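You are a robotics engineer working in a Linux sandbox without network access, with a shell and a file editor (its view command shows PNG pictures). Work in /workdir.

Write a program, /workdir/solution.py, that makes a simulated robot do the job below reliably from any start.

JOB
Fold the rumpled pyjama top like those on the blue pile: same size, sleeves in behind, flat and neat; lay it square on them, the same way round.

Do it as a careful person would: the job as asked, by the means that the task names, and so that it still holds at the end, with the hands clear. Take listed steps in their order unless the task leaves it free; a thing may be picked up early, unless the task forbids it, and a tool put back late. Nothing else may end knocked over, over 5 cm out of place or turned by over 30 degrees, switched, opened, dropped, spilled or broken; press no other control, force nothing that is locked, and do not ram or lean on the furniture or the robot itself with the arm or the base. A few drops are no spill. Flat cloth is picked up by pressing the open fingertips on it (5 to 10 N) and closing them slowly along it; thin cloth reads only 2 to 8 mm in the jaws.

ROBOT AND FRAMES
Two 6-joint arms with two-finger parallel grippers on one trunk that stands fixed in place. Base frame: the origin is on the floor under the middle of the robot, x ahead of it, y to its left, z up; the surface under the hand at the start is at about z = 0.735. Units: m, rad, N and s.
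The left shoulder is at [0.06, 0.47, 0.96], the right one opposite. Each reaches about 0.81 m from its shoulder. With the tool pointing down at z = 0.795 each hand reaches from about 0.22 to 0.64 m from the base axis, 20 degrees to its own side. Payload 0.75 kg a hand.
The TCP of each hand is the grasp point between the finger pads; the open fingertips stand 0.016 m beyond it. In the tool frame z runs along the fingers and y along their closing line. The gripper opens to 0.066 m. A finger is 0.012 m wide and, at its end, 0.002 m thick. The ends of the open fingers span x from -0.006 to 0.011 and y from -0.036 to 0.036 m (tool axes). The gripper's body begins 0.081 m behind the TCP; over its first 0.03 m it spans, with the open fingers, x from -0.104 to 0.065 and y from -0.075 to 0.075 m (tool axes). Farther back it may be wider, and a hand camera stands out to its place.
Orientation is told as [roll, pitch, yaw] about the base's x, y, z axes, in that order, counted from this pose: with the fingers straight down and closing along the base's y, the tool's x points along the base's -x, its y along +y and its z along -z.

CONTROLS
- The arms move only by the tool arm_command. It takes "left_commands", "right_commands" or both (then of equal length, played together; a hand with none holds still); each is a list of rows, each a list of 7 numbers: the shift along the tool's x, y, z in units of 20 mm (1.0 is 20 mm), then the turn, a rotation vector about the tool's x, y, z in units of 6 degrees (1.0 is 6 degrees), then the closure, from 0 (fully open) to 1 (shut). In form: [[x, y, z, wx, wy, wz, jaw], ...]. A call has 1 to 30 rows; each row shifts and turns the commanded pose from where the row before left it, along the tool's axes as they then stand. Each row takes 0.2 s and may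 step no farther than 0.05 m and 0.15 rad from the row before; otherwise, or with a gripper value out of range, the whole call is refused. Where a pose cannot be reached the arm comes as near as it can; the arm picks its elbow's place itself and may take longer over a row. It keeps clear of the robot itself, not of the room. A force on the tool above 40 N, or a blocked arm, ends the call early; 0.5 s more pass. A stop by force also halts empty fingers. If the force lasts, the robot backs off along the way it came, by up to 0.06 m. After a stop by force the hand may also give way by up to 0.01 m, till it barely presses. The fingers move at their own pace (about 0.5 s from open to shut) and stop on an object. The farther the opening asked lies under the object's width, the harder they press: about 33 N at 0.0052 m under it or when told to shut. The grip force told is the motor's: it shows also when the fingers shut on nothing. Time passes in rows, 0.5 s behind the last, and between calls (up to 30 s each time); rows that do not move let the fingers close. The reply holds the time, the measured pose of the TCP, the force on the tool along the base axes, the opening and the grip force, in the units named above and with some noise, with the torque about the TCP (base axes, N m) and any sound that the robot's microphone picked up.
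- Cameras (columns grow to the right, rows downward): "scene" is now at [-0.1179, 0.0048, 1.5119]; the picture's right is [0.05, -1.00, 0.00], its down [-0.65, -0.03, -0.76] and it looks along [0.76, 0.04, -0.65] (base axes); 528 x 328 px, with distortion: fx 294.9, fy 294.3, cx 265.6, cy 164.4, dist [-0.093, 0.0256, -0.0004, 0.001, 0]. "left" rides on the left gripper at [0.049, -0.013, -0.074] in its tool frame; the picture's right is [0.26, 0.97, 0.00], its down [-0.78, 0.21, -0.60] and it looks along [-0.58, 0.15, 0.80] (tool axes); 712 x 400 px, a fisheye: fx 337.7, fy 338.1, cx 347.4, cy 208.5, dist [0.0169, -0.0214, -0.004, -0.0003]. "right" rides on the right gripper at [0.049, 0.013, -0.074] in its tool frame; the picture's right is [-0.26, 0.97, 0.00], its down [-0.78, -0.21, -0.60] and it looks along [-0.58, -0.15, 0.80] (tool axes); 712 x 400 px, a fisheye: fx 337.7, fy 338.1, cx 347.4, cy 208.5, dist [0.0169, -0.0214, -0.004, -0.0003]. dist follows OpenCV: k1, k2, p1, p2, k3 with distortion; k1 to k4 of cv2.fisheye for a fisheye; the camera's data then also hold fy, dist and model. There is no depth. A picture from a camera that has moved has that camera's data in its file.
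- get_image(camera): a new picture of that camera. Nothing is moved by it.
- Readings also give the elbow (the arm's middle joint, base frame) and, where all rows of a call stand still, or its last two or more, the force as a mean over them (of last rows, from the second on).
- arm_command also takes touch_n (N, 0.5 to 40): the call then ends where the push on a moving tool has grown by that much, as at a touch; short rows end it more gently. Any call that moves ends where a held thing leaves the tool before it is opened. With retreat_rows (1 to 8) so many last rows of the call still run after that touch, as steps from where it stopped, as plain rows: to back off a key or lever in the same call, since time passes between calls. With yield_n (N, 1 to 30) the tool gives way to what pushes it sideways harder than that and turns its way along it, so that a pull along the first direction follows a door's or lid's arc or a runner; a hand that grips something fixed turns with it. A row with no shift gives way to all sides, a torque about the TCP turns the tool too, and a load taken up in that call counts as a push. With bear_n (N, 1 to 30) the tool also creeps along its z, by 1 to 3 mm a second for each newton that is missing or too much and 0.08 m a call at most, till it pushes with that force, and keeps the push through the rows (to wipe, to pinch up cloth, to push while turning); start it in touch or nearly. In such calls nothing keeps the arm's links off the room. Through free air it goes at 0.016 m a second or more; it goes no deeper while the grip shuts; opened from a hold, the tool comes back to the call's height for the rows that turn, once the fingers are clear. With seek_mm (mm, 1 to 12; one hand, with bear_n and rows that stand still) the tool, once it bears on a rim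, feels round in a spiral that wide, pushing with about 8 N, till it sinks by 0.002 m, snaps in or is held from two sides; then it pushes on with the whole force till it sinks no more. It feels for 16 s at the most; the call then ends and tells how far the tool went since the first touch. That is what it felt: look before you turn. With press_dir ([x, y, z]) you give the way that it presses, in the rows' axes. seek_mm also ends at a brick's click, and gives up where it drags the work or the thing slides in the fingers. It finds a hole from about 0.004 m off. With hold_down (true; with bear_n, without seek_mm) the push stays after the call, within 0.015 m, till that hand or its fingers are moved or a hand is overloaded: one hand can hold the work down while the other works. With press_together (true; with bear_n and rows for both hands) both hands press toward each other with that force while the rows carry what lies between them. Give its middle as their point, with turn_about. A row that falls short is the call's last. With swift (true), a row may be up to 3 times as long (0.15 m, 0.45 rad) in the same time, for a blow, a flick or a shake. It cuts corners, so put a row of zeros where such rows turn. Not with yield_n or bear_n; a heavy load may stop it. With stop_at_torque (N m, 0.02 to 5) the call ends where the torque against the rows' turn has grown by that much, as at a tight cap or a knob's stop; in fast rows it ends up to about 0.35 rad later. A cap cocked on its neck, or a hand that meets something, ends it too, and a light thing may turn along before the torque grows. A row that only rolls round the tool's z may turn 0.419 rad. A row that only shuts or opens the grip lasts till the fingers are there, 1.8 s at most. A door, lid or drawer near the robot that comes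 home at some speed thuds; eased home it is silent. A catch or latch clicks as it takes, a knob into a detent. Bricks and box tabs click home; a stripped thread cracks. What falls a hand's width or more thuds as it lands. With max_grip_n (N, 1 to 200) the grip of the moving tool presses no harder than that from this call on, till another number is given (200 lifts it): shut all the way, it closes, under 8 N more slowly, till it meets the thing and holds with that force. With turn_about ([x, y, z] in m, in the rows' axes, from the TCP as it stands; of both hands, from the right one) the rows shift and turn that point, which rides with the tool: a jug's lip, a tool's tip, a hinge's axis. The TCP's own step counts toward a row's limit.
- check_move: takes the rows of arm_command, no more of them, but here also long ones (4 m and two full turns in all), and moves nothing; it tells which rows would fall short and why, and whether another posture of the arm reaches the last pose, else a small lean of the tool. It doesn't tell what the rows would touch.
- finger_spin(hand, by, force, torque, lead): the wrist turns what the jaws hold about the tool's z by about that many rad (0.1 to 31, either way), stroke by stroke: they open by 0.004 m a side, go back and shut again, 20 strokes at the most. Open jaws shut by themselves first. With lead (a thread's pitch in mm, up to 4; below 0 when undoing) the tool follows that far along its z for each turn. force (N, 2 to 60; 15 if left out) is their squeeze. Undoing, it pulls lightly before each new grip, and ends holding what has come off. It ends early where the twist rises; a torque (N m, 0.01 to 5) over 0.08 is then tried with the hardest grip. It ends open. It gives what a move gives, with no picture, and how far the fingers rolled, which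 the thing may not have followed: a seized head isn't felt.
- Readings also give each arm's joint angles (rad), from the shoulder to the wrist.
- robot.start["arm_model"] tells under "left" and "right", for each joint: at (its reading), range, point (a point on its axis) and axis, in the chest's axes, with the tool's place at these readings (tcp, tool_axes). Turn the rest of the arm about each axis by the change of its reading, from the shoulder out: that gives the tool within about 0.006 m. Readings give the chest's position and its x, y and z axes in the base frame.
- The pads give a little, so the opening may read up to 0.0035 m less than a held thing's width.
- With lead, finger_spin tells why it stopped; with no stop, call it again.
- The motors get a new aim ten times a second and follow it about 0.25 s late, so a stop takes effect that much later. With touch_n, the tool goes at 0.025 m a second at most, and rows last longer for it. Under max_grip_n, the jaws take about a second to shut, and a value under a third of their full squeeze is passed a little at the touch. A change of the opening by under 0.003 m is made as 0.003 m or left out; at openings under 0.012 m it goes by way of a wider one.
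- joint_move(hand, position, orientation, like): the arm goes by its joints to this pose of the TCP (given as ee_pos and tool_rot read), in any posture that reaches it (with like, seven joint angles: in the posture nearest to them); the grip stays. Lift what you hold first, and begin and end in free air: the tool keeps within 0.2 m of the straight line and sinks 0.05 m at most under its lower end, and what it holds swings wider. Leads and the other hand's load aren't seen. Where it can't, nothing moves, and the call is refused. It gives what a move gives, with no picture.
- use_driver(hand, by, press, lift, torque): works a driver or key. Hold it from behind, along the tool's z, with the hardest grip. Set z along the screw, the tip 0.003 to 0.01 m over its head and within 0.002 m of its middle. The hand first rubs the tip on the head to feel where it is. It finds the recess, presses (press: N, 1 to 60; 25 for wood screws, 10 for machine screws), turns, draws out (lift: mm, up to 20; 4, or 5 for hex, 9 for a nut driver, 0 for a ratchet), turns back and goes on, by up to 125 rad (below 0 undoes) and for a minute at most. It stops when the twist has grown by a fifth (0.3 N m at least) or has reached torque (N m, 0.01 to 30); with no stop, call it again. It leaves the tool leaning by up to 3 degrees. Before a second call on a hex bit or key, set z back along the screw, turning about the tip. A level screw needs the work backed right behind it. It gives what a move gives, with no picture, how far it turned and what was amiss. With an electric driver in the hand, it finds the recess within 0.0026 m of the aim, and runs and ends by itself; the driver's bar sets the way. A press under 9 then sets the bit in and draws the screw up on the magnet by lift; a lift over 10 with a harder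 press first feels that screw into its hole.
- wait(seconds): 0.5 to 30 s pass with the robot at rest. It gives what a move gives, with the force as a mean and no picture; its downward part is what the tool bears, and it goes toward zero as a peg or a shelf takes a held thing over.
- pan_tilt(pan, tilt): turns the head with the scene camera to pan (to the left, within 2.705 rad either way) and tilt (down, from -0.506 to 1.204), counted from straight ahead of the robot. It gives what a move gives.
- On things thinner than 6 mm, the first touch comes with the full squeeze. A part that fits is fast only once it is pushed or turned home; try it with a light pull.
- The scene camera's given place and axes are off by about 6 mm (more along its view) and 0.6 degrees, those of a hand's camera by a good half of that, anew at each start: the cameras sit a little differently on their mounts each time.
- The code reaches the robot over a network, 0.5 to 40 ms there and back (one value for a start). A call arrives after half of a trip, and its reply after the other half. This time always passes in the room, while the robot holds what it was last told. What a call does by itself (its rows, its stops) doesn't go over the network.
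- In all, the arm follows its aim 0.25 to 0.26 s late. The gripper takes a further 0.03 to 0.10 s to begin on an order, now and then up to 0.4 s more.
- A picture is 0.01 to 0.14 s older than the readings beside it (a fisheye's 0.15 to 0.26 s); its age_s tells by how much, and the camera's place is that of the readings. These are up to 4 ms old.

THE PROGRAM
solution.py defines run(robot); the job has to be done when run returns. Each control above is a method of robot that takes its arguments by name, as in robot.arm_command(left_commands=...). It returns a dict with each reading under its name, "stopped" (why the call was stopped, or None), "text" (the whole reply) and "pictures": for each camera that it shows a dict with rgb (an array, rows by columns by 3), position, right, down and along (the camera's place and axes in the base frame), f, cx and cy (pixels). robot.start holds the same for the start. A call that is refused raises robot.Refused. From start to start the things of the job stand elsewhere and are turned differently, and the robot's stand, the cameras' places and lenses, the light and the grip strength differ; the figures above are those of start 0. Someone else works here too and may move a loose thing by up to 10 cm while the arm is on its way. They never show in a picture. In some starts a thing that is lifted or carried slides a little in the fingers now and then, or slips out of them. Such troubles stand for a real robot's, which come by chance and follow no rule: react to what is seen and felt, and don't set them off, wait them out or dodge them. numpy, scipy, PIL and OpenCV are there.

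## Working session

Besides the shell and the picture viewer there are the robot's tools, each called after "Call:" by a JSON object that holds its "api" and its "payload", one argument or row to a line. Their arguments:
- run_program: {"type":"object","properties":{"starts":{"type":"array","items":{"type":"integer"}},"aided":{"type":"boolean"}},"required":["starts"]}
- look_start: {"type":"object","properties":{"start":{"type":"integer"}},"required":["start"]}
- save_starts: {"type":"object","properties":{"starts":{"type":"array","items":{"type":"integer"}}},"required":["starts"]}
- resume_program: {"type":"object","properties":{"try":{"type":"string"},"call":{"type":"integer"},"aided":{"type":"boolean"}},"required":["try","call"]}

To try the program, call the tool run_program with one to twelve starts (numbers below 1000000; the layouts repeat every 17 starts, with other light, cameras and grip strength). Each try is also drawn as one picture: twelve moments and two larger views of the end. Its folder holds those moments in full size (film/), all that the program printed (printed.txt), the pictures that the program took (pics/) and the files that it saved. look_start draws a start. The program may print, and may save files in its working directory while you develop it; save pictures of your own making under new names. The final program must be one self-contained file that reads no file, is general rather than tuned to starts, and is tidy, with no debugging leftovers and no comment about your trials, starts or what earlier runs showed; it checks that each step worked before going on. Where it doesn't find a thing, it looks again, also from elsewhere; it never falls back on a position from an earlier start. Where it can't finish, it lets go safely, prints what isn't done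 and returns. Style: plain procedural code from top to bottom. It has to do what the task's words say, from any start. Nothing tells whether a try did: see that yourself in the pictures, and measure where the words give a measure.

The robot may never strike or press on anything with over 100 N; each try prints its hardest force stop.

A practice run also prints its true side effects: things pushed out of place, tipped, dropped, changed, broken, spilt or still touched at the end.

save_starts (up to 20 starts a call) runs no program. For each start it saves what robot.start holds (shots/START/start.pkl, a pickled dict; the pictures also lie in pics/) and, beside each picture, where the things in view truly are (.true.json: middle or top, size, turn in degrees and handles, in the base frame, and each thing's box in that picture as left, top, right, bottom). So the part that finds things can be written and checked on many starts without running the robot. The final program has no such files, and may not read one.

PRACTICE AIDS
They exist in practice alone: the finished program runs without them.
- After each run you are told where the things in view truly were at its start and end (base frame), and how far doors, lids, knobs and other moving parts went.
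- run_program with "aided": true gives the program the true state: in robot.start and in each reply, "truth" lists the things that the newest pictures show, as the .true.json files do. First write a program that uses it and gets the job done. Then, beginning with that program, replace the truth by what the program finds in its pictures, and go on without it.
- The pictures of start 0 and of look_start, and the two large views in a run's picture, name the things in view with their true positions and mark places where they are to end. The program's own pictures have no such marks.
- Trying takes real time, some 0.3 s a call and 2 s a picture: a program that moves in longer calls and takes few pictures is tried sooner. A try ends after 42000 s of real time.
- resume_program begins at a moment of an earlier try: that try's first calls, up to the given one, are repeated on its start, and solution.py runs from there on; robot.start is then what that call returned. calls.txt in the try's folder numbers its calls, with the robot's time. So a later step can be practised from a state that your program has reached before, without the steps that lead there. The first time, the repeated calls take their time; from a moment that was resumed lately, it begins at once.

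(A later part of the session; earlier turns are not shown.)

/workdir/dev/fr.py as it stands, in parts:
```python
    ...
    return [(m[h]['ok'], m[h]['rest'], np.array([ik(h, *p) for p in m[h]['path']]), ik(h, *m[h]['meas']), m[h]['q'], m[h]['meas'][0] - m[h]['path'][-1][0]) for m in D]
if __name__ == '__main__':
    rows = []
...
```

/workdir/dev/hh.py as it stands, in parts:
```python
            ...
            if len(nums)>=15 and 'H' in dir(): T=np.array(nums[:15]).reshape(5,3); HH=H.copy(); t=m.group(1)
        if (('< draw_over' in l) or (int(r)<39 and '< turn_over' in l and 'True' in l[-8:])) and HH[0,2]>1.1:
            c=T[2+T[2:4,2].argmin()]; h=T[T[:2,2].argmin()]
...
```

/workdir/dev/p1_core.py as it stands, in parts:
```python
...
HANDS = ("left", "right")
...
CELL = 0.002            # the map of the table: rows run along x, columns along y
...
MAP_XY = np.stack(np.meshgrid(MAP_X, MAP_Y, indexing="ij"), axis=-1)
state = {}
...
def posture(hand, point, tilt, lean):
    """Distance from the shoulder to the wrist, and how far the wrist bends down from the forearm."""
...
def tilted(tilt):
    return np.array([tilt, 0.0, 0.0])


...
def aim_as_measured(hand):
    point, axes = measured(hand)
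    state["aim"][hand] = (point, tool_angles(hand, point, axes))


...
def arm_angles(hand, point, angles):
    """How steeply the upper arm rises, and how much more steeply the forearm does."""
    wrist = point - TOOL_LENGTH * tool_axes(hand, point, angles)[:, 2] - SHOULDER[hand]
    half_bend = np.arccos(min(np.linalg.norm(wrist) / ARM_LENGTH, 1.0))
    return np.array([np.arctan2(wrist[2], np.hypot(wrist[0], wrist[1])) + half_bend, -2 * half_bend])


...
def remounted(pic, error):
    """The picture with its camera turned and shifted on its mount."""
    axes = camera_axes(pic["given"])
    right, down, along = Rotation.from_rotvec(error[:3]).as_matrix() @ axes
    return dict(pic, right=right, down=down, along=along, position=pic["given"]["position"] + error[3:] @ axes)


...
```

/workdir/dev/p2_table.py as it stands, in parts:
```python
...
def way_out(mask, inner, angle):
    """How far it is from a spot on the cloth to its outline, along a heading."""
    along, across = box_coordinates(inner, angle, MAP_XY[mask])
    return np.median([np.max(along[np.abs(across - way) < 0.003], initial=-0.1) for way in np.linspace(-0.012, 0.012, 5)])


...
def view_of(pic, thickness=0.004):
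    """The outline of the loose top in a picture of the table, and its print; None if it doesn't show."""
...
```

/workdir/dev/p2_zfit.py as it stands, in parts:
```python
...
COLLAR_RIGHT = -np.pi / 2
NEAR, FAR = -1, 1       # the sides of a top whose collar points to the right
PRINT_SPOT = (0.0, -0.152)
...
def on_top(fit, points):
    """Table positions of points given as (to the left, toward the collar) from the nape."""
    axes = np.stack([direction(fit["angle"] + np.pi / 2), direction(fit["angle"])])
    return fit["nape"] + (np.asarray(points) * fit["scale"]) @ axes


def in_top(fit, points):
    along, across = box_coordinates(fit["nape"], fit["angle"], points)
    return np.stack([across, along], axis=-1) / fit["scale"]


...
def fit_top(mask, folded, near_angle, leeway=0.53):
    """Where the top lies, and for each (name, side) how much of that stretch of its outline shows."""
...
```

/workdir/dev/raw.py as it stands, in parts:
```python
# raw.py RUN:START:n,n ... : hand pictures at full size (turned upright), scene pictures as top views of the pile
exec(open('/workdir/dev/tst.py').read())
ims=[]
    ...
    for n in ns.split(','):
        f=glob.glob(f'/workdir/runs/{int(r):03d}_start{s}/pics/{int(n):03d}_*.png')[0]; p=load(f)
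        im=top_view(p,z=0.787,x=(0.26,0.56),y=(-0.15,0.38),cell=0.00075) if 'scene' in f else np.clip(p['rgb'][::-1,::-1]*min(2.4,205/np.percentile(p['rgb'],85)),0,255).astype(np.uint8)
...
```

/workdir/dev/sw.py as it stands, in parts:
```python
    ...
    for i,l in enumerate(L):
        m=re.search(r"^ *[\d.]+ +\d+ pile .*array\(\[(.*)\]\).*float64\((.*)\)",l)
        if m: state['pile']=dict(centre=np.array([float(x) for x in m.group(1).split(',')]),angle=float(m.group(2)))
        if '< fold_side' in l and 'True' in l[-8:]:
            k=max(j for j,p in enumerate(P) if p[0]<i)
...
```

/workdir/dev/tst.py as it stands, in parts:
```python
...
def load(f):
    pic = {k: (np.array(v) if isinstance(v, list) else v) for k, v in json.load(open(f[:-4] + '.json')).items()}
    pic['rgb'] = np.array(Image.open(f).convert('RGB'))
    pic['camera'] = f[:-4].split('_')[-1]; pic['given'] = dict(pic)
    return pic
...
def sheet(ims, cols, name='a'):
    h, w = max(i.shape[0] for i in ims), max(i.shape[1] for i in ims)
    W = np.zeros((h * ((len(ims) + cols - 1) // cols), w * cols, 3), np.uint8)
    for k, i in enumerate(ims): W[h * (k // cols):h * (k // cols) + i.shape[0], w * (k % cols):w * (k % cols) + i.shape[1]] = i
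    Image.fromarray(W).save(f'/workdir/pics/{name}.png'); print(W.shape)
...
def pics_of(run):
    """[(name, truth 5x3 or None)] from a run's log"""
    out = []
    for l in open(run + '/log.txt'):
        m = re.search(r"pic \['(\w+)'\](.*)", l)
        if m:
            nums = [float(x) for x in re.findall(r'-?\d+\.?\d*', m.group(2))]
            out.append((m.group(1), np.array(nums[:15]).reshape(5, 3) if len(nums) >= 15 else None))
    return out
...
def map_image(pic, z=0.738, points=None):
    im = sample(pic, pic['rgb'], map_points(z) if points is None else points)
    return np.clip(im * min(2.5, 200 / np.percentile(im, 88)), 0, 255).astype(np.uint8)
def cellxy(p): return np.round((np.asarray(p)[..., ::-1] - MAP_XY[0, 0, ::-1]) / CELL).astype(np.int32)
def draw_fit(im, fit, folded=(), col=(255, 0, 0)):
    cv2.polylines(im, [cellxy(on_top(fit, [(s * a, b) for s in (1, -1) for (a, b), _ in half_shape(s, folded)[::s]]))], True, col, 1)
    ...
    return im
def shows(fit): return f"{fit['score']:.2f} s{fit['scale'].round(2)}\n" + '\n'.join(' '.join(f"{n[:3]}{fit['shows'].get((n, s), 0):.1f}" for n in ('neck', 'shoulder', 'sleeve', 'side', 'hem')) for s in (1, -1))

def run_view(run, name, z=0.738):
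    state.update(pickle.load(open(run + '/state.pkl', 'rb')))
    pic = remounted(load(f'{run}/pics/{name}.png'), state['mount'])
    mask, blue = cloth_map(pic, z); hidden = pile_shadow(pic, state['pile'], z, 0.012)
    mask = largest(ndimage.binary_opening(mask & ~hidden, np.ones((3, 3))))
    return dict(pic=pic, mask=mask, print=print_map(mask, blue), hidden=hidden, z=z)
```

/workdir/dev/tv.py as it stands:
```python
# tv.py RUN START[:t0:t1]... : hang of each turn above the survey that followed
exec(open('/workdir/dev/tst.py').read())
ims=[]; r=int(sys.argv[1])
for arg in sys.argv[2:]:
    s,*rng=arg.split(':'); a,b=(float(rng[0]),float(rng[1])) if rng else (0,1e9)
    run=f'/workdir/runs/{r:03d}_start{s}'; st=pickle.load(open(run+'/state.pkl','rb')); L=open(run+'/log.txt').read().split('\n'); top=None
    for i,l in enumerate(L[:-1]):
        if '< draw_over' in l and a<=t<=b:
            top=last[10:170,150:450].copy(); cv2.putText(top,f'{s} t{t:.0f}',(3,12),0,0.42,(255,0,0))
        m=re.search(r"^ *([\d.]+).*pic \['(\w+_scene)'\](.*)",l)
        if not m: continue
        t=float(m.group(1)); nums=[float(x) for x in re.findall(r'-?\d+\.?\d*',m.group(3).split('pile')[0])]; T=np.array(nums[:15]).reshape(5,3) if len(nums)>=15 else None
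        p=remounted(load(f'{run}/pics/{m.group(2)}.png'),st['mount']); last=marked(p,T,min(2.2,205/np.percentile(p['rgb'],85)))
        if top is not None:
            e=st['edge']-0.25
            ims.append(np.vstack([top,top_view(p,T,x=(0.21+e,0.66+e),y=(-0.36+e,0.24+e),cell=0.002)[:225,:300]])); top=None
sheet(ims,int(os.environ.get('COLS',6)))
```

View /workdir/pics/a.png

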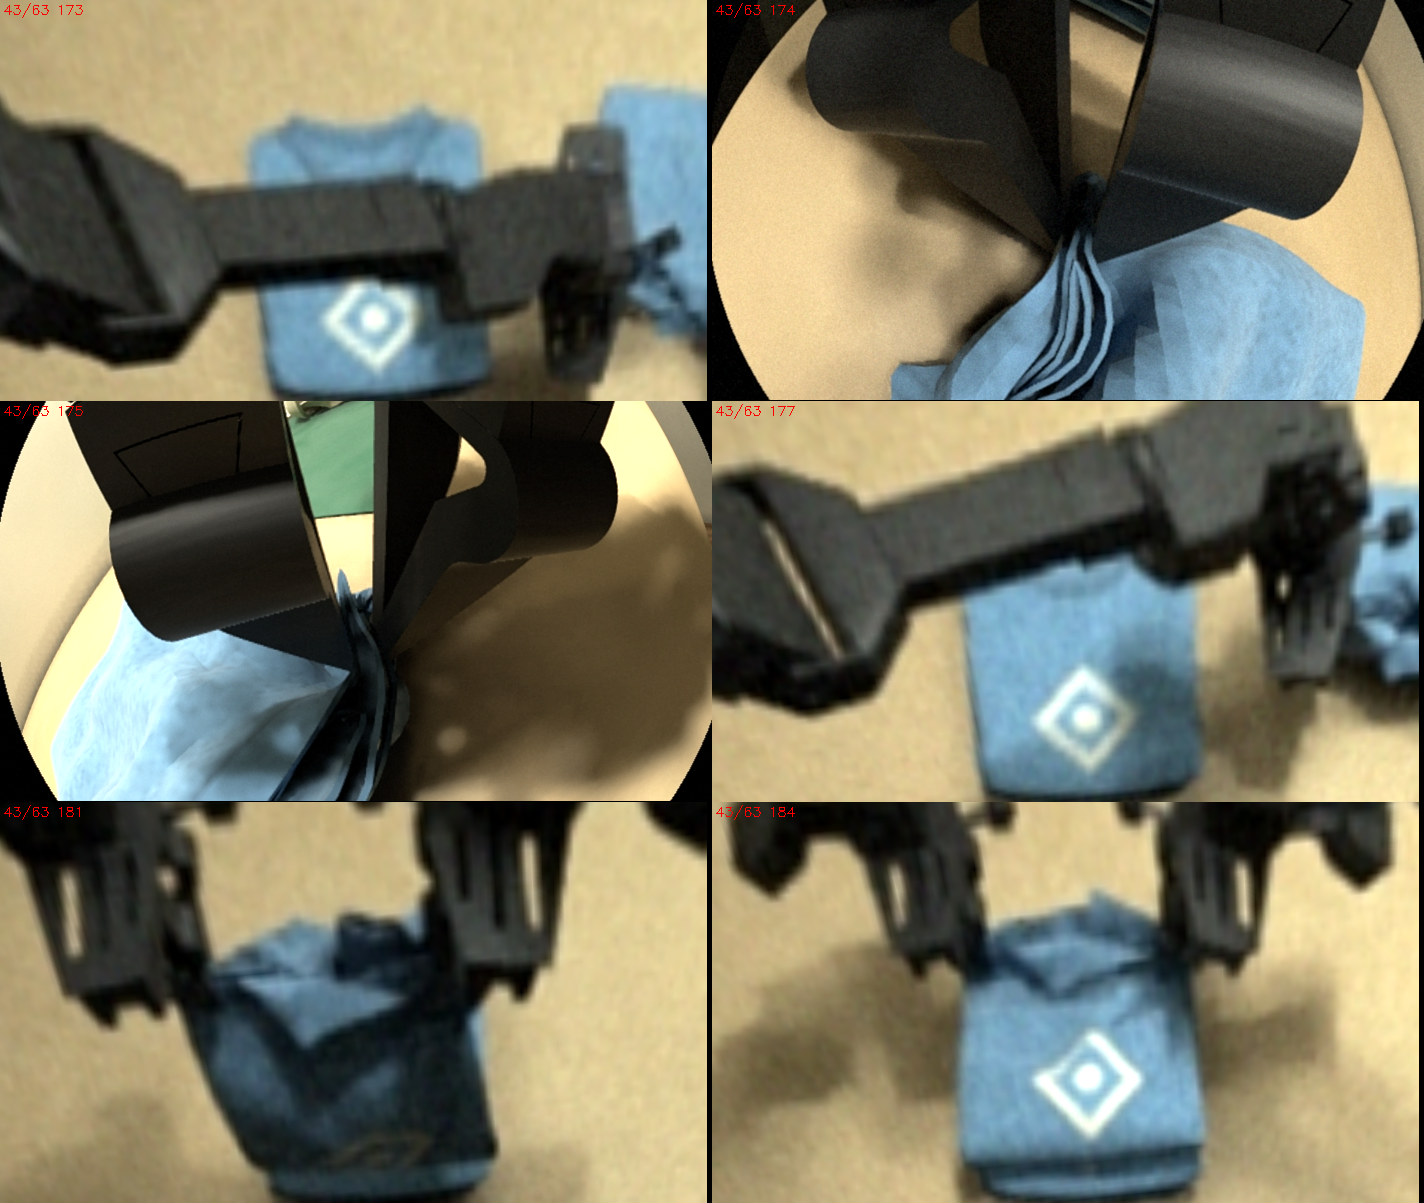

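```bash
cd /workdir/dev; cat > nk.py <<'EOF'
# nk.py RUN:START... : collar's place across the flat top and the strip
exec(open('/workdir/dev/tst.py').read())
import ast
def note(*a): pass
def stages(args):
  for arg in args:
    r,s=arg.split(':'); run=f'/workdir/runs/{int(r):03d}_start{s}'; st=pickle.load(open(run+'/state.pkl','rb')); L=open(run+'/log.txt').read().split('\n')
    state.update(st); state['stacked']=False; last=None; after=None
    for i,l in enumerate(L):
        m=re.search(r"^ *([\d.]+).*pic \['(\w+_scene)'\]( (\[\[.*\]\]) (\[.*?\]))?",l)
        if m: last=m
        m=re.search(r"^ *[\d.]+ +\d+ pile .*array\(\[(.*)\]\).*float64\((.*)\)",l)
        if m: state['pile']=dict(centre=np.array([float(x) for x in m.group(1).split(',')]),angle=float(m.group(2)))
        if '< draw_over' in l: after=(NEAR,)
        if '< fold_side' in l and 'True' in l[-8:]: after=(NEAR,FAR)
        if re.search(r'\d fit ',l) and after:
            mount=np.array([float(x) for x in re.search(r'mount \[(.*)\]',l).group(1).split()])
            pic=remounted(load(f'{run}/pics/{last.group(2)}.png'),mount); v=view_of(pic); fit=fit_top(v['mask'],after,COLLAR_RIGHT); after=None
            yield f'{arg} t{float(last.group(1)):.0f}',v,fit,last.group(3) and np.array(ast.literal_eval(last.group(4))+[ast.literal_eval(last.group(5))])
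if __name__=='__main__':
  ims=[]
  for name,v,fit,T in stages(sys.argv[1:]):
    out=fit['angle']+np.pi/2; spots=on_top(fit,[(0,-w) for w in (0.04,0.1,0.2,0.3,0.39)])
    W=lambda a: np.round([1000*way_out(v['mask'],p,a) for p in spots]).astype(int)
    pr=(np.linalg.norm(in_top(fit, MAP_XY[v["print"]]) - PRINT_SPOT, axis=1) < 0.05).sum()*4
    print(name,len(fit['folded']),f"{fit['score']:.2f}",'neck',np.round(in_top(fit,T[4,:2])*1000),'near',W(out+np.pi),'far',W(out),'print',pr, *(['collar',round(collar_offset(v['mask'],fit)*1000)] if 'collar_offset' in globals() else []))
    e=state['edge']-0.25; im=map_image(v['pic']); draw_fit(im,fit,fit['folded']); cv2.circle(im,tuple(int(x) for x in cellxy(T[4,:2])),2,(255,0,255),-1)
    im=np.ascontiguousarray(im[int((0.08+e)/CELL):int((0.5+e)/CELL),int((0.18+e)/CELL):int((0.71+e)/CELL)][::-1,::-1][:208,:264]); cv2.putText(im,name,(3,12),0,0.4,(0,0,0)); ims.append(im)
  sheet(ims,6)
EOF
python3 nk.py 41:51 41:54 41:55 41:56 41:58 41:63 40:36 40:43 40:46 40:41
```

```text
41:51 t87 1 0.71 neck [-23.   4.] near [82 83 88 92 89] far [163 235 161 160 143] print 508
41:51 t111 1 0.94 neck [5. 6.] near [89 90 86 86 90] far [145 232 152 156 154] print 0
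41:51 t133 2 0.89 neck [5. 5.] near [91 89 89 86 83] far [89 89 88 80 65] print 0
41:54 t78 1 0.76 neck [-34.  -4.] near [87 89 88 86 96] far [169 223 158 158 152] print 400
41:54 t100 2 0.96 neck [-16.   1.] near [84 85 86 82 81] far [85 87 84 85 81] print 68
41:54 t299 1 0.72 neck [-21. -18.] near [85 89 92 98 97] far [157 230 159 161 155] print 0
41:54 t328 1 0.83 neck [10. -3.] near [86 90 91 87 86] far [152 236 159 162 166] print 1060
41:54 t354 1 0.73 neck [-10.  -5.] near [78 85 86 89 88] far [151 178 154 155 161] print 0
41:54 t378 1 0.76 neck [ 7. -0.] near [88 89 89 86 85] far [142 164 159 157 156] print 1044
41:54 t402 1 0.76 neck [ 8. -4.] near [79 85 88 89 88] far [139 164 154 156 158] print 0
41:55 t315 1 0.60 neck [-20.  -8.] near [ 78  82 105 119 118] far [153 237 155 153 149] print 0
41:55 t339 1 0.75 neck [23.  6.] near [89 89 90 91 86] far [158 243 162 163 159] print 1672
41:55 t363 1 0.92 neck [4. 2.] near [83 89 92 92 87] far [156 237 163 159 157] print 0
41:55 t391 2 0.86 neck [1. 3.] near [85 88 87 86 86] far [98 94 86 83 74] print 0
41:56 t95 1 0.72 neck [-28.   7.] near [86 85 90 91 89] far [171 222 153 158 163] print 0
41:56 t118 1 0.87 neck [ 6. 12.] near [101  97  93  88  84] far [152 238 153 158 160] print 0
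41:56 t141 2 0.82 neck [13.  8.] near [95 92 89 86 87] far [99 93 88 81 71] print 0
41:58 t96 1 0.69 neck [-18.  -6.] near [ 92  87  76  83 102] far [176 237 154 151 145] print 388
41:58 t119 1 0.50 neck [17. 10.] near [78 86 89 88 85] far [134 189 179 209 130] print 0
41:63 t95 1 0.76 neck [-33.  -8.] near [84 86 89 87 92] far [164 214 152 157 161] print 0
41:63 t119 1 0.84 neck [ 8. -1.] near [103  98  94  88  83] far [145 239 157 158 159] print 0
41:63 t148 2 0.95 neck [25.  2.] near [92 89 86 83 84] far [84 87 84 85 80] print 0
40:36 t77 1 0.70 neck [-26.  -3.] near [88 83 87 88 89] far [178 213 153 156 163] print 0
40:36 t100 1 0.86 neck [17.  8.] near [89 90 89 83 78] far [146 237 155 157 155] print 0
40:36 t120 2 0.80 neck [7. 7.] near [101 100 100  91  89] far [89 89 90 92 90] print 0
40:36 t374 1 0.76 neck [-5. -8.] near [ 77  82  91  90 104] far [162 242 157 158 158] print 0
40:36 t397 1 0.96 neck [-2.  3.] near [81 86 88 87 82] far [145 236 157 155 156] print 884
40:36 t420 1 0.92 neck [11.  4.] near [85 87 89 89 83] far [153 236 159 157 155] print 0
40:36 t441 2 0.82 neck [5. 5.] near [90 91 94 91 86] far [94 97 96 90 82] print 0
40:43 t79 1 0.64 neck [-41. -38.] near [96 83 86 91 88] far [192 208 149 154 156] print 0
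40:43 t104 1 0.85 neck [23. -8.] near [88 88 86 87 85] far [142 238 154 156 159] print 0
40:43 t130 2 0.83 neck [30. -6.] near [85 87 83 81 85] far [75 81 85 83 75] print 0
40:46 t79 1 0.64 neck [-4.  7.] near [ 75  89 103 119 123] far [159 243 168 161 154] print 656
40:46 t103 1 0.85 neck [7. 6.] near [82 86 86 86 80] far [136 210 156 150 152] print 0
40:46 t123 2 1.00 neck [6. 6.] near [88 91 91 92 84] far [88 89 89 94 84] print 0
40:46 t403 1 0.37 neck [-4.  2.] near [  63   84   87   76 -100] far [ 148  154   38  -29 -100] print 124
40:41 t82 1 0.74 neck [-15.  10.] near [ 91  82  89 124 150] far [144 221 156 154 155] print 540
40:41 t106 1 0.85 neck [8. 9.] near [84 84 82 80 83] far [138 205 153 145 151] print 0
40:41 t133 2 0.75 neck [10.  7.] near [86 87 88 87 89] far [109 106  88  81  57] print 0
(1456, 1584, 3)
```

View /workdir/pics/a.png

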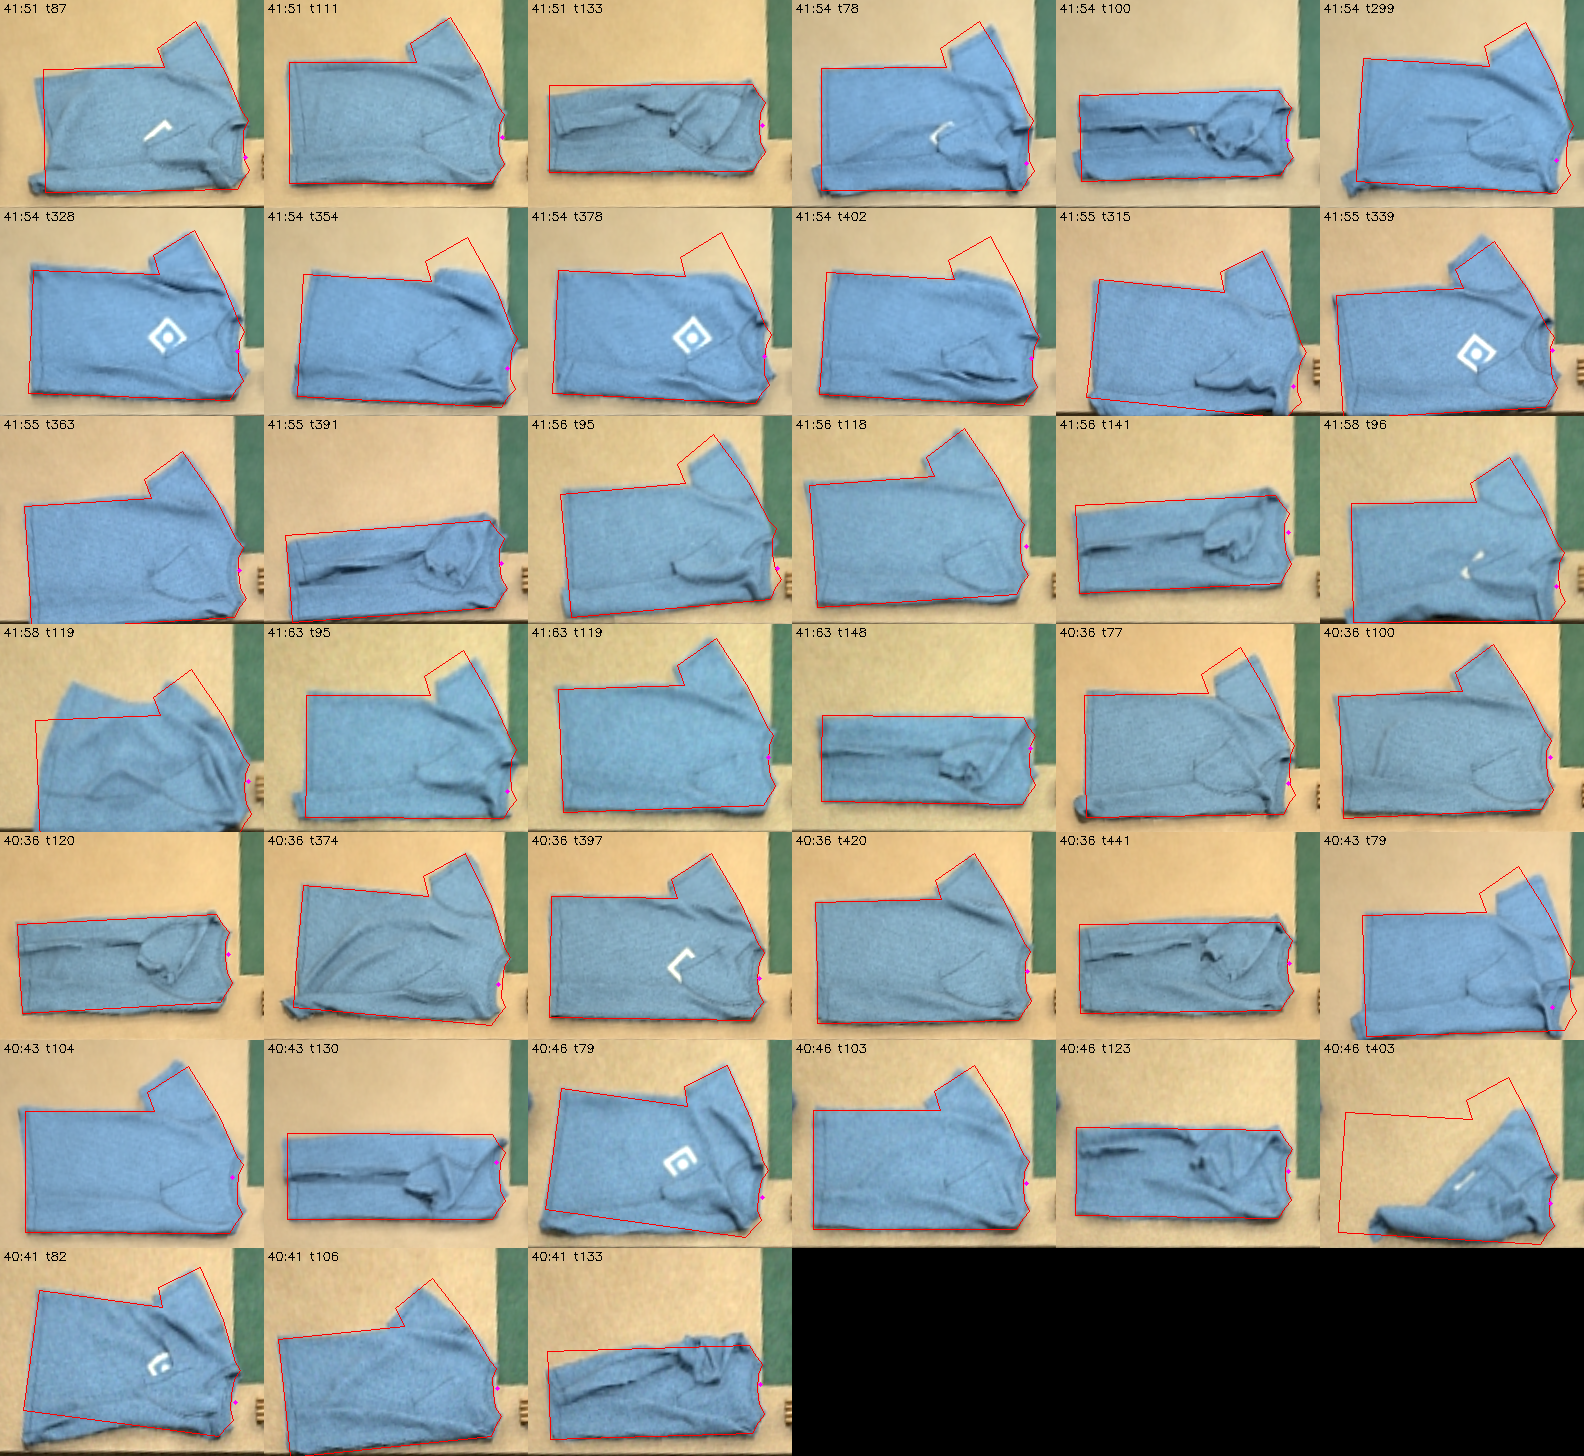

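```bash
cd /workdir/dev; python3 tv.py 41 54 58 51; awk '$1>328 && $1<351' ../runs/041_start54/log.txt | grep -v "pic \[\|find_again\|pile {\|fine {" | cut -c1-170;  awk '$1>87 && $1<108' ../runs/041_start51/log.txt | grep -v "pic \[\|find_again\|pile {\|fine {" | cut -c1-170
```

```text
(770, 1800, 3)
 328.5  3044   #212 15  l[0.243 0.496 1.028] e[ 3. -4. -2.] F[ 3. -1. -7.] w65.9 q4=-0.0 r[ 0.244 -0.497  1.031] e[4. 3. 1.] F[ 2.  1. -8.] w64.1 q4=-0.0
 328.5  3045 fit 0.82 [ 0.362 -0.267] -92 [1.019 0.991] hem-1:1.0 hem1:1.0 nec-1:0.8 nec1:0.8 sho-1:1.0 sho1:1.0 sid-1:1.0 sid1:0.9 sle1:0.8 lane [-0.28  0.25] mount [ 0.
 333.1  3047   #214 17  l[0.477 0.121 0.79 ] e[-1.  2. -6.] F[ 1. -2.  5.] w49.9 q4=0.0 r[ 0.46  -0.228  0.79 ] e[-2. -2. -6.] F[4. 2. 3.] w51.2 q4=0.0
 335.0  3056   #217 3  l[0.474 0.129 0.754] e[-1. -2.  1.] F[ 0. -0.  5.] w49.9 q4=0.0 r[ 0.451 -0.227  0.754] e[-1.  1.  1.] F[8. 5. 8.] w48.2 q4=0.0
 338.3  3086   #218 11  l[0.478 0.127 0.752] e[ 3. -3. -1.] F[-4.  4. 12.] w4.1 q4=0.0 r[ 0.453 -0.225  0.753] e[1. 2. 0.] F[ 2.  1. 12.] w4.0 q4=0.0
 338.3  3086 < pinch ({left:{spot:[0.478 0.13 ], yaw:-1.610, lean:[-0.  0.], out:[ 0.999 -0.039], dip:0.000, opening:0.050, cost:0.000, offset:[0.    0.009]}, right:{spot
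 341.8  3120   #219 15  l[0.511 0.124 1.204] e[  4.  -3. -10.] F[-8.  9. -7.] w4.0 q4=-0.7 r[ 0.513 -0.244  1.212] e[ 7. -1. -2.] F[-1. -1. -8.] w3.8 q4=-0.6
 346.6  3165   #221 21  l[0.292 0.127 0.761] e[ 1. -0. -7.] F[-0. -2.  5.] w3.8 q4=-0.5 r[ 0.292 -0.242  0.766] e[ 2.  1. -2.] F[2. 3. 3.] w3.8 q4=-0.7
 348.8  3183   #222 1  l[0.29  0.127 0.76 ] e[-0.  0. -9.] F[ 1. -2.  5.] w32.9 q4=-0.5 r[ 0.291 -0.242  0.765] e[ 1.  1. -3.] F[-2. -4.  0.] w32.8 q4=-0.7
 350.0  3189   #223 3  l[0.292 0.122 0.853] e[ 2. -5. -5.] F[-0. -1. -7.] w32.9 q4=-0.4 r[ 0.294 -0.238  0.858] e[4. 4. 0.] F[-2. -2. -8.] w32.8 q4=-0.4
 350.0  3189 < draw_over (0.374) -> None
 350.0  3189 < turn_over ({pic:<pic>, mask:<(380, 581)>, print:<(380, 581)>, hidden:<(380, 581)>, z:0.738}, {nape:[ 0.362 -0.267], angle:-1.610, scale:[1.019 0.991], scor
  91.5  1076   #59 17  l[0.443 0.105 0.793] e[-3.  4. -3.] F[ 4. -3.  4.] w51.3 q4=0.0 r[ 0.469 -0.24   0.789] e[-1. -3. -7.] F[2. 1. 5.] w49.7 q4=0.0
  92.9  1082   #62 3  l[0.44  0.105 0.754] e[-0.  1.  1.] F[-9.  9.  7.] w51.3 q4=0.0 r[ 0.456 -0.247  0.755] e[-2.  2.  2.] F[0. 1. 9.] w49.7 q4=0.0
  96.1  1128   #63 11  l[0.442 0.102 0.754] e[ 2. -2.  1.] F[-3.  4. 11.] w4.8 q4=0.0 r[ 0.457 -0.246  0.754] e[-1.  3.  1.] F[-10.  -5.  12.] w5.5 q4=0.0
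  96.1  1128 < pinch ({left:{spot:[0.442 0.105], yaw:-1.534, lean:[ 0. -0.], out:[0.999 0.037], dip:0.000, opening:0.050, cost:0.000, offset:[-0.003  0.   ]}, right:{spot
  99.9  1180   #64 16  l[0.509 0.131 1.205] e[ 2. -1. -8.] F[-12.  17. -14.] w4.4 q4=-0.7 r[ 0.508 -0.227  1.209] e[ 1.  6. -5.] F[-9. -9. -8.] w4.6 q4=-0.7
 104.5  1245   #66 20  l[0.298 0.13  0.765] e[ 8. -2. -3.] F[ 2. -2.  5.] w4.4 q4=-0.5 r[ 0.29  -0.233  0.764] e[-0. -0. -5.] F[2. 1. 4.] w4.6 q4=-0.7
 106.3  1267   #67 1  l[0.298 0.13  0.765] e[ 8. -2. -4.] F[-2.  3.  1.] w33.4 q4=-0.5 r[ 0.288 -0.232  0.763] e[-2.  0. -5.] F[-0. -1.  4.] w32.6 q4=-0.7
 107.4  1278   #68 3  l[0.294 0.129 0.854] e[ 4. -3. -4.] F[-1.  2. -8.] w33.4 q4=-0.4 r[ 0.293 -0.226  0.857] e[ 3.  6. -2.] F[ 1. -0. -8.] w32.6 q4=-0.4
 107.4  1278 < draw_over (0.370) -> None
 107.4  1278 < turn_over ({pic:<pic>, mask:<(380, 581)>, print:<(380, 581)>, hidden:<(380, 581)>, z:0.738}, {nape:[ 0.374 -0.283], angle:-1.534, scale:[1.011 0.947], scor
```

View /workdir/pics/a.png

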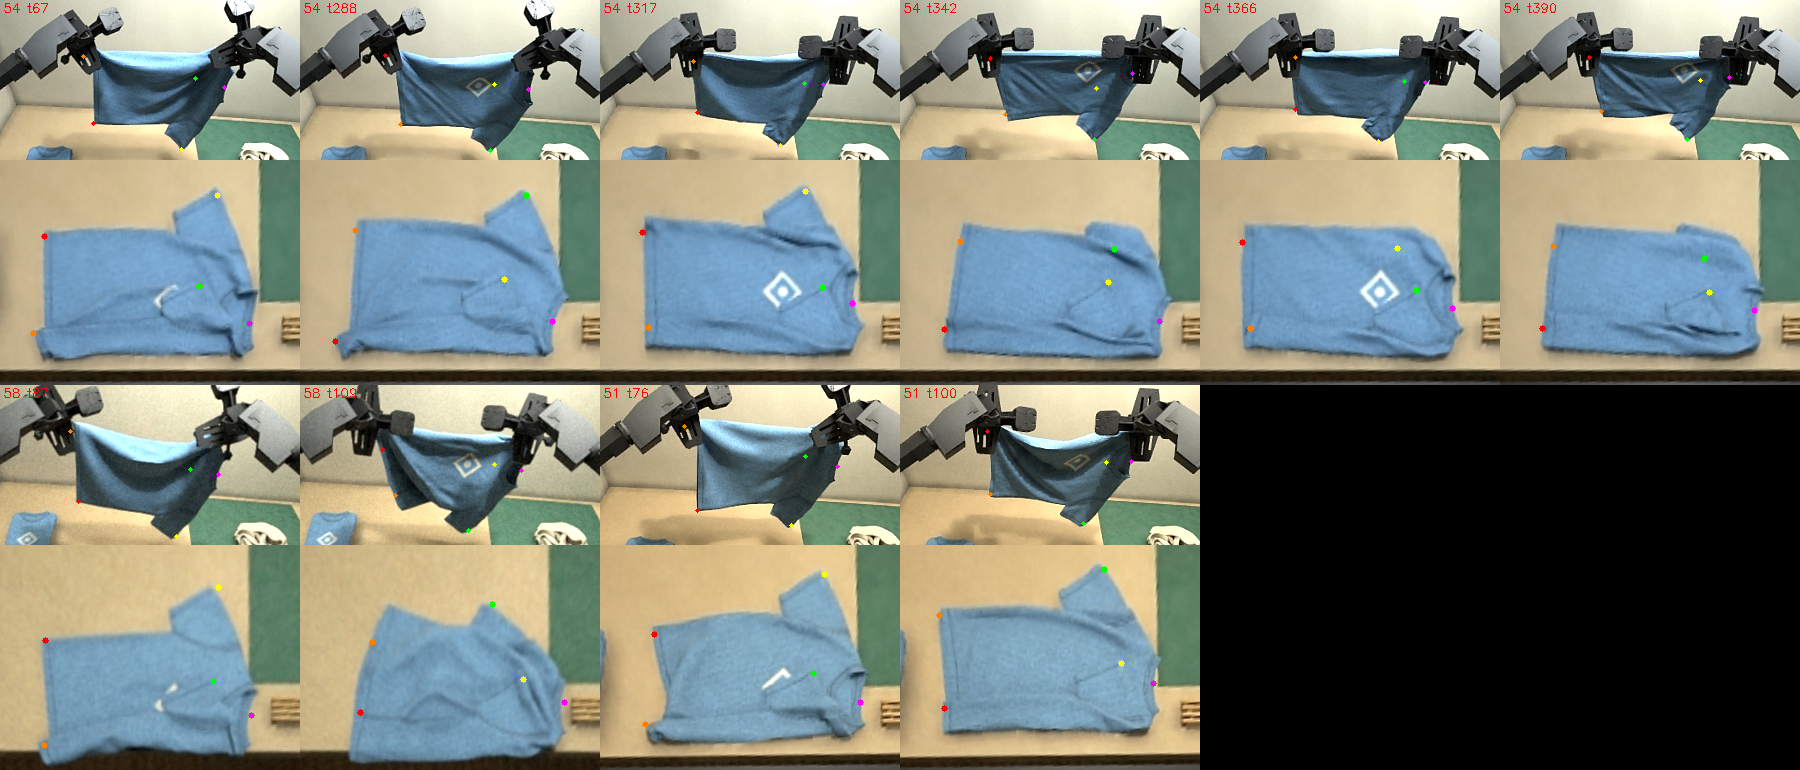

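```bash
cd /workdir/dev; python3 - <<'EOF'
import re,ast,glob,numpy as np
for run in sorted(glob.glob('/workdir/runs/04[01]_start*')):
    L=open(run+'/log.txt').read().split('\n'); out=[]
    for i,l in enumerate(L):
        if '< draw_over' in l:
            j=max(k for k in range(i) if 'pic [' in L[k]); m=re.search(r"^ *([\d.]+).*\] (\[\[.*\]\]) (\[.*?\])",L[j])
            if not m: continue
            c=np.array(ast.literal_eval(m.group(2))); z=float(re.search(r' r\[ *\S+ +\S+ +(\S+?) *\]',L[j-1]).group(1))
            f=[x for x in L[i:] if ' fit ' in x]; w=re.findall(r' w([\d.]+)',L[j-1])
            out.append(f"t{float(m.group(1)):.0f} {1000*(z-0.009-c[2:,2].min()):.0f} w{w[0]}/{w[1]} {re.search('sle1:...',f[0]).group(0)[5:] if f else ''}")
    print(run[-11:],' | '.join(out))
EOF
awk '$1>96 && $1<110' ../runs/041_start58/log.txt | grep -v "pic \[\|pile {\|fine {" | cut -c1-200;  awk '$1>391 && $1<424' ../runs/041_start55/log.txt | grep -v "pic \[\|find_again\|pile {\|fine {" | cut -c1-330
```

```text
040_start36 t67 333 w2.2/3.0 0.2 | t89 324 w4.3/4.3 0.9 | t364 335 w2.5/3.5 0.8 | t387 315 w4.1/4.2 0.9 | t409 309 w4.3/3.8 0.8
040_start38 
040_start39 t75 357 w2.7/2.0 0.8 | t98 325 w4.8/3.7 0.8 | t164 306 w4.1/5.1 0.4 | t187 322 w3.7/3.1 0.8 | t211 313 w4.4/3.1 0.5 | t234 306 w4.4/3.1 0.0 | t258 286 w4.4/4.8 0.1 | t281 296 w4.1/4.1 0.0 | t305 301 w3.7/4.4 
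040_start41 t71 366 w1.4/2.4 0.7 | t95 313 w2.8/4.9 0.5
040_start43 t69 329 w2.2/2.2 0.0 | t93 329 w4.1/4.8 0.5
040_start46 t69 344 w2.0/2.7 0.9 | t92 308 w3.7/4.4 0.5 | t391 260 w1.7/2.7 0.2
041_start51 t76 333 w2.6/3.5 0.9 | t100 330 w4.4/4.6 0.9
041_start54 t67 329 w2.3/2.5 0.9 | t288 335 w2.4/2.3 0.5 | t317 326 w4.1/4.3 0.8 | t342 279 w4.0/3.8 0.2 | t366 302 w4.1/4.6 0.0 | t390 275 w4.1/5.5 0.1
041_start55 t305 346 w2.7/3.3 0.9 | t328 350 w4.5/2.7 1.0 | t352 322 w4.2/4.2 1.0
041_start56 t85 343 w2.4/2.9 0.2 | t108 342 w3.1/3.1 0.9
041_start58 t87 356 w2.0/2.3 0.5 | t109 334 w2.0/4.0 0.2
041_start63 t84 330 w2.2/3.2 0.3 | t108 339 w3.6/4.0 0.9
  96.5  1224   #67 12  l[0.24  0.5   1.033] e[-0.  0.  3.] F[ 3. -1. -8.] w64.0 q4=0.0 r[ 0.244 -0.498  1.024] e[ 4.  2. -6.] F[ 3.  1. -7.] w66.0 q4=-0.0
  96.5  1225 fit 0.70 [ 0.376 -0.228] -89 [0.983 0.979] hem-1:0.7 hem1:0.9 nec-1:0.5 nec1:1.0 sho-1:1.0 sho1:1.0 sid-1:1.0 sid1:1.0 sle1:0.5 lane [-0.222  0.309] mount [-0.009 -0.004  0.001  0.001 -0.
 101.1  1228   #69 17  l[0.452 0.159 0.792] e[-2.  1. -4.] F[ 2. -1.  5.] w50.2 q4=0.0 r[ 0.463 -0.186  0.786] e[ -7.  -3. -10.] F[-6. -5.  3.] w50.2 q4=0.0
 101.1  1229 < find_again (<pic>, {pic:<pic>, mask:<(380, 581)>, print:<(380, 581)>, hidden:<(380, 581)>, z:0.738}, [0.454 0.16 ]) -> [-0.006  0.016]
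 101.1  1230 < find_again (<pic>, {pic:<pic>, mask:<(380, 581)>, print:<(380, 581)>, hidden:<(380, 581)>, z:0.738}, [ 0.47  -0.185]) -> [-0.003  0.004]
 102.6  1234   #72 4  l[0.443 0.175 0.755] e[-3. -1.  2.] F[-7.  4. 10.] w50.2 q4=0.0 r[ 0.468 -0.178  0.759] e[4. 3. 6.] F[3. 0. 4.] w50.2 q4=0.0
 105.3  1273   #73 11  l[0.445 0.173 0.753] e[-1. -2.  0.] F[-7.  5. 10.] w3.6 q4=0.0 r[ 0.471 -0.177  0.752] e[ 7.  4. -1.] F[-7. -6. 11.] w4.0 q4=0.0
 105.3  1273 < pinch ({left:{spot:[0.445 0.175], yaw:-1.556, lean:[ 0. -0.], out:[1.    0.015], dip:0.000, opening:0.050, cost:0.000, offset:[-0.006  0.016]}, right:{spot: -> True
 109.1  1321   #74 16  l[0.517 0.181 1.206] e[ 6. -1. -7.] F[-9. 12. -9.] w2.0 q4=-0.7 r[ 0.521 -0.18   1.204] e[ 11.   4. -10.] F[ -9. -11.  -9.] w4.0 q4=-0.7
 391.2  3758   #242 19  l[0.243 0.498 1.036] e[ 3. -2.  6.] F[ 3.  0. -6.] w65.1 q4=-0.0 r[ 0.24  -0.499  1.031] e[-0.  1.  1.] F[ 4.  0. -8.] w66.0 q4=0.0
 391.2  3759 fit 0.86 [ 0.407 -0.22 ] -86 [1.001 1.007] hem-1:1.0 hem1:0.9 nec-1:1.0 nec1:1.0 sho-1:1.0 sho1:1.0 sid-1:1.0 sid1:1.0 lane [-0.22   0.266] mount [ 0.002 -0.001  0.007 -0.     0.001 -0.004]
 391.2  3759 widths [0.182 0.175 0.173 0.169 0.16 ]
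 396.7  3762   #244 21  l[0.428 0.195 0.789] e[-3.  2. -7.] F[ 4. -2.  4.] w49.2 q4=0.1 r[0.299 0.171 0.782] e[ -1.  -6. -11.] F[ -6. -22.   6.] w48.9 q4=-0.5
 398.4  3768   #247 5  l[0.426 0.193 0.753] e[-0.  1.  0.] F[-3.  2.  6.] w49.2 q4=0.1 r[0.292 0.21  0.762] e[ 2.  6. 13.] F[ -4. -23.  10.] w48.9 q4=-0.6
 399.3  3777   #248 11  l[0.426 0.192 0.753] e[0. 0. 3.] F[ 2. -1. 17.] w49.8 q4=0.1 r[0.292 0.211 0.762] e[ 2.  8. 15.] F[-2. -6.  6.] w48.9 q4=-0.6 !! right hand out of reach, approached as far as the arm can: row 2 (row 2: joint 2 at its end (1 is at the shoulder); short by 0.0 m and 0.0 rad)
 400.6  3793   #249 1  l[0.427 0.19  0.753] e[ 0. -3. -0.] F[ 2. -1. 11.] w3.9 q4=0.1 r[0.295 0.212 0.764] e[3. 1. 2.] F[ 1. -2.  6.] w2.1 q4=-0.6
 401.8  3808   #250 1  r[0.293 0.212 0.765] e[1. 1. 0.] F[ -2. -11.  -3.] w15.0 q4=-0.6
 403.1  3824   #251 4  r[0.291 0.209 0.762] e[ 0.  5. 12.] F[ -6. -26.  18.] w49.8 q4=-0.7
 410.6  3914   #252 11  r[0.297 0.211 0.762] e[ 6.  7. 15.] F[2. 7. 8.] w4.8 q4=-0.7 !! right hand out of reach, approached as far as the arm can: row 11 (row 11: joint 2 at its end (1 is at the shoulder); short by 0.0 m and 0.0 rad)
 411.4  3922   #253 1  r[0.297 0.211 0.762] e[0. 0. 0.] F[2. 7. 8.] w4.8 q4=-0.7
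 411.4  3922 < pinch ({left:{spot:[0.424 0.188], yaw:0.077, lean:[ 0.008 -0.1  ], out:[-0.077  0.997], dip:0.100, opening:0.050, cost:0.000, inner:[0.431 0.166], offset:[- -> True
 415.1  3961   #254 16  l[0.438 0.103 0.884] e[ 4.  7. -7.] F[-8. 14.  1.] w3.6 q4=0.0 r[0.317 0.125 0.874] e[ -6.   0. -15.] F[ 6. 17. -4.] w4.5 q4=-0.1
 415.1  3962 drawn [-0.015  0.158] {'left': array([0.446, 0.022]), 'right': array([0.332, 0.004])}
 417.6  3986   #256 9  l[0.437 0.007 0.787] e[ -8. -15.   9.] F[  9. -14.   3.] w3.6 q4=0.0 r[0.305 0.006 0.783] e[-26.  12.   6.] F[-5. 18.  4.] w4.5 q4=0.0
 418.6  3997   #257 1  l[0.441 0.011 0.784] e[ -5. -10.   7.] F[-6.  7. -2.] w3.6 q4=0.0 r[0.308 0.011 0.779] e[-23.  17.   3.] F[ 5. 13. -0.] w4.5 q4=-0.0 !! stopped in row 1 (left hand): the force on the tool passed its limit at 40 N (the readings are from after the stop) (hand on the other arm); the commanded pose is now the 
 418.6  3997 lack 0.01053963418267446
 419.8  4010   #259 3  l[0.448 0.004 0.787] e[ 1. -7.  9.] F[-3.  4.  3.] w3.6 q4=0.0 r[ 0.32  -0.008  0.787] e[-12.   8.  11.] F[3. 5. 4.] w4.2 q4=-0.0
 421.8  4028   #263 7  l[ 0.453 -0.058  0.805] e[ 1. -3. 11.] F[-14.  20.   2.] w49.8 q4=0.0 r[ 0.302 -0.074  0.799] e[-2.  3.  6.] F[ 7. 13. -6.] w49.8 q4=0.0
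 422.9  4032   #264 3  l[ 0.453 -0.059  0.886] e[ 1. -5. 12.] F[ 16. -21.  -1.] w49.8 q4=-0.0 r[ 0.303 -0.075  0.879] e[-1.  1.  6.] F[-1. -2. -8.] w49.8 q4=0.0
 422.9  4032 < fold_hem_over ({pic:<pic>, mask:<(380, 581)>, print:<(380, 581)>, hidden:<(380, 581)>, z:0.738}, {nape:[ 0.407 -0.22 ], angle:-1.494, scale:[1.001 1.007], score:0.8 -> True
```

```bash
cd /workdir/dev; python3 - <<'EOF'
exec(open('/workdir/dev/tst.py').read())
st=pickle.load(open('/workdir/shots/0/start.pkl','rb')); m=st['arm_model']['right']
print(m if not isinstance(m,dict) else {k:v for k,v in m.items()})
for h in HANDS:
    state.update(reading=st,aim={}); aim_as_measured(h); print(arm_angles(h,*state['aim'][h]), st[h+'_joint angles'])
for pitch in (0.6,0.7,0.8,0.9):
    p=np.array([0.29,0.204,0.749]); print(pitch,posture('right',p,pitch,0),arm_angles('right',p,tilted(pitch)))
EOF
grep -n "pic \[" ../runs/041_start55/log.txt | awk '$2>395 && $2<423' | cut -c1-60
```

```text
{'at': [1.04283, 0.16808, 0.0, 1.28875, 0.00209, 1.69768, 1.04179], 'range': [[-3.05433, 3.05433], [-1.81514, 1.22173], [0.0, 0.0], [0.03491, 3.10669], [-3.05433, 3.05433], [-1.8326, 2.19911], [-3.05433, 3.05433]], 'point': [[0.06, -0.47, -0.048], [0.06, -0.47, 0.0], [0.06, -0.47, 0.0], [0.1149, -0.3759, 0.2858], [0.215, -0.2043, 0.3086], [0.265, -0.1185, 0.3199], [0.2641, -0.1195, 0.2152]], 'axis': [[0.0, 0.0, 1.0], [-0.8638, 0.5038, 0.0], [0.0, 0.0, 0.0], [-0.8638, 0.5038, 0.0], [0.5005, 0.8582, 0.1137], [-0.864, 0.5036, 0.0022], [-0.0083, -0.01, -0.9999]], 'slides': [False, False, False, False, False, False, False], 'tcp': [0.2634, -0.1205, 0.1202], 'tool_axes': [[-1.0, -0.0004, 0.0075], [-0.0005, 1.0, -0.01], [-0.0075, -0.01, -0.9999]]}
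[ 1.166 -1.097] [0.89, 0.215, 0.0, 1.293, 0.0, 1.649, 0.888]
[ 1.213 -1.093] [1.042, 0.168, 0.0, 1.288, 0.002, 1.698, 1.042]
0.6 (np.float64(0.6009922669739575), np.float64(0.7656465820487758)) [ 0.052 -0.257]
0.7 (np.float64(0.5861988946973534), np.float64(0.5152994758706957)) [ 0.157 -0.513]
0.8 (np.float64(0.5731886210853101), np.float64(0.31487560957712035)) [ 0.205 -0.661]
0.9 (np.float64(0.5622193276513038), np.float64(0.13356200913847938)) [ 0.228 -0.765]
345: 396.7  3763   #245 pic ['267_left'] [[0.353, 0.193, 0.7
347: 396.7  3763   #246 pic ['268_right'] [[0.353, 0.193, 0.
358: 415.1  3962   #255 pic ['278_scene'] [[0.356, 0.12, 0.8
363: 418.6  3997   #258 pic ['281_scene'] [[0.328, -0.012, 0
366: 419.8  4010   #260 pic ['283_scene'] [[0.333, -0.021, 0
367: 419.8  4011   #261 pic ['284_left'] [[0.333, -0.021, 0.
368: 419.8  4011   #262 pic ['285_right'] [[0.333, -0.021, 0
```

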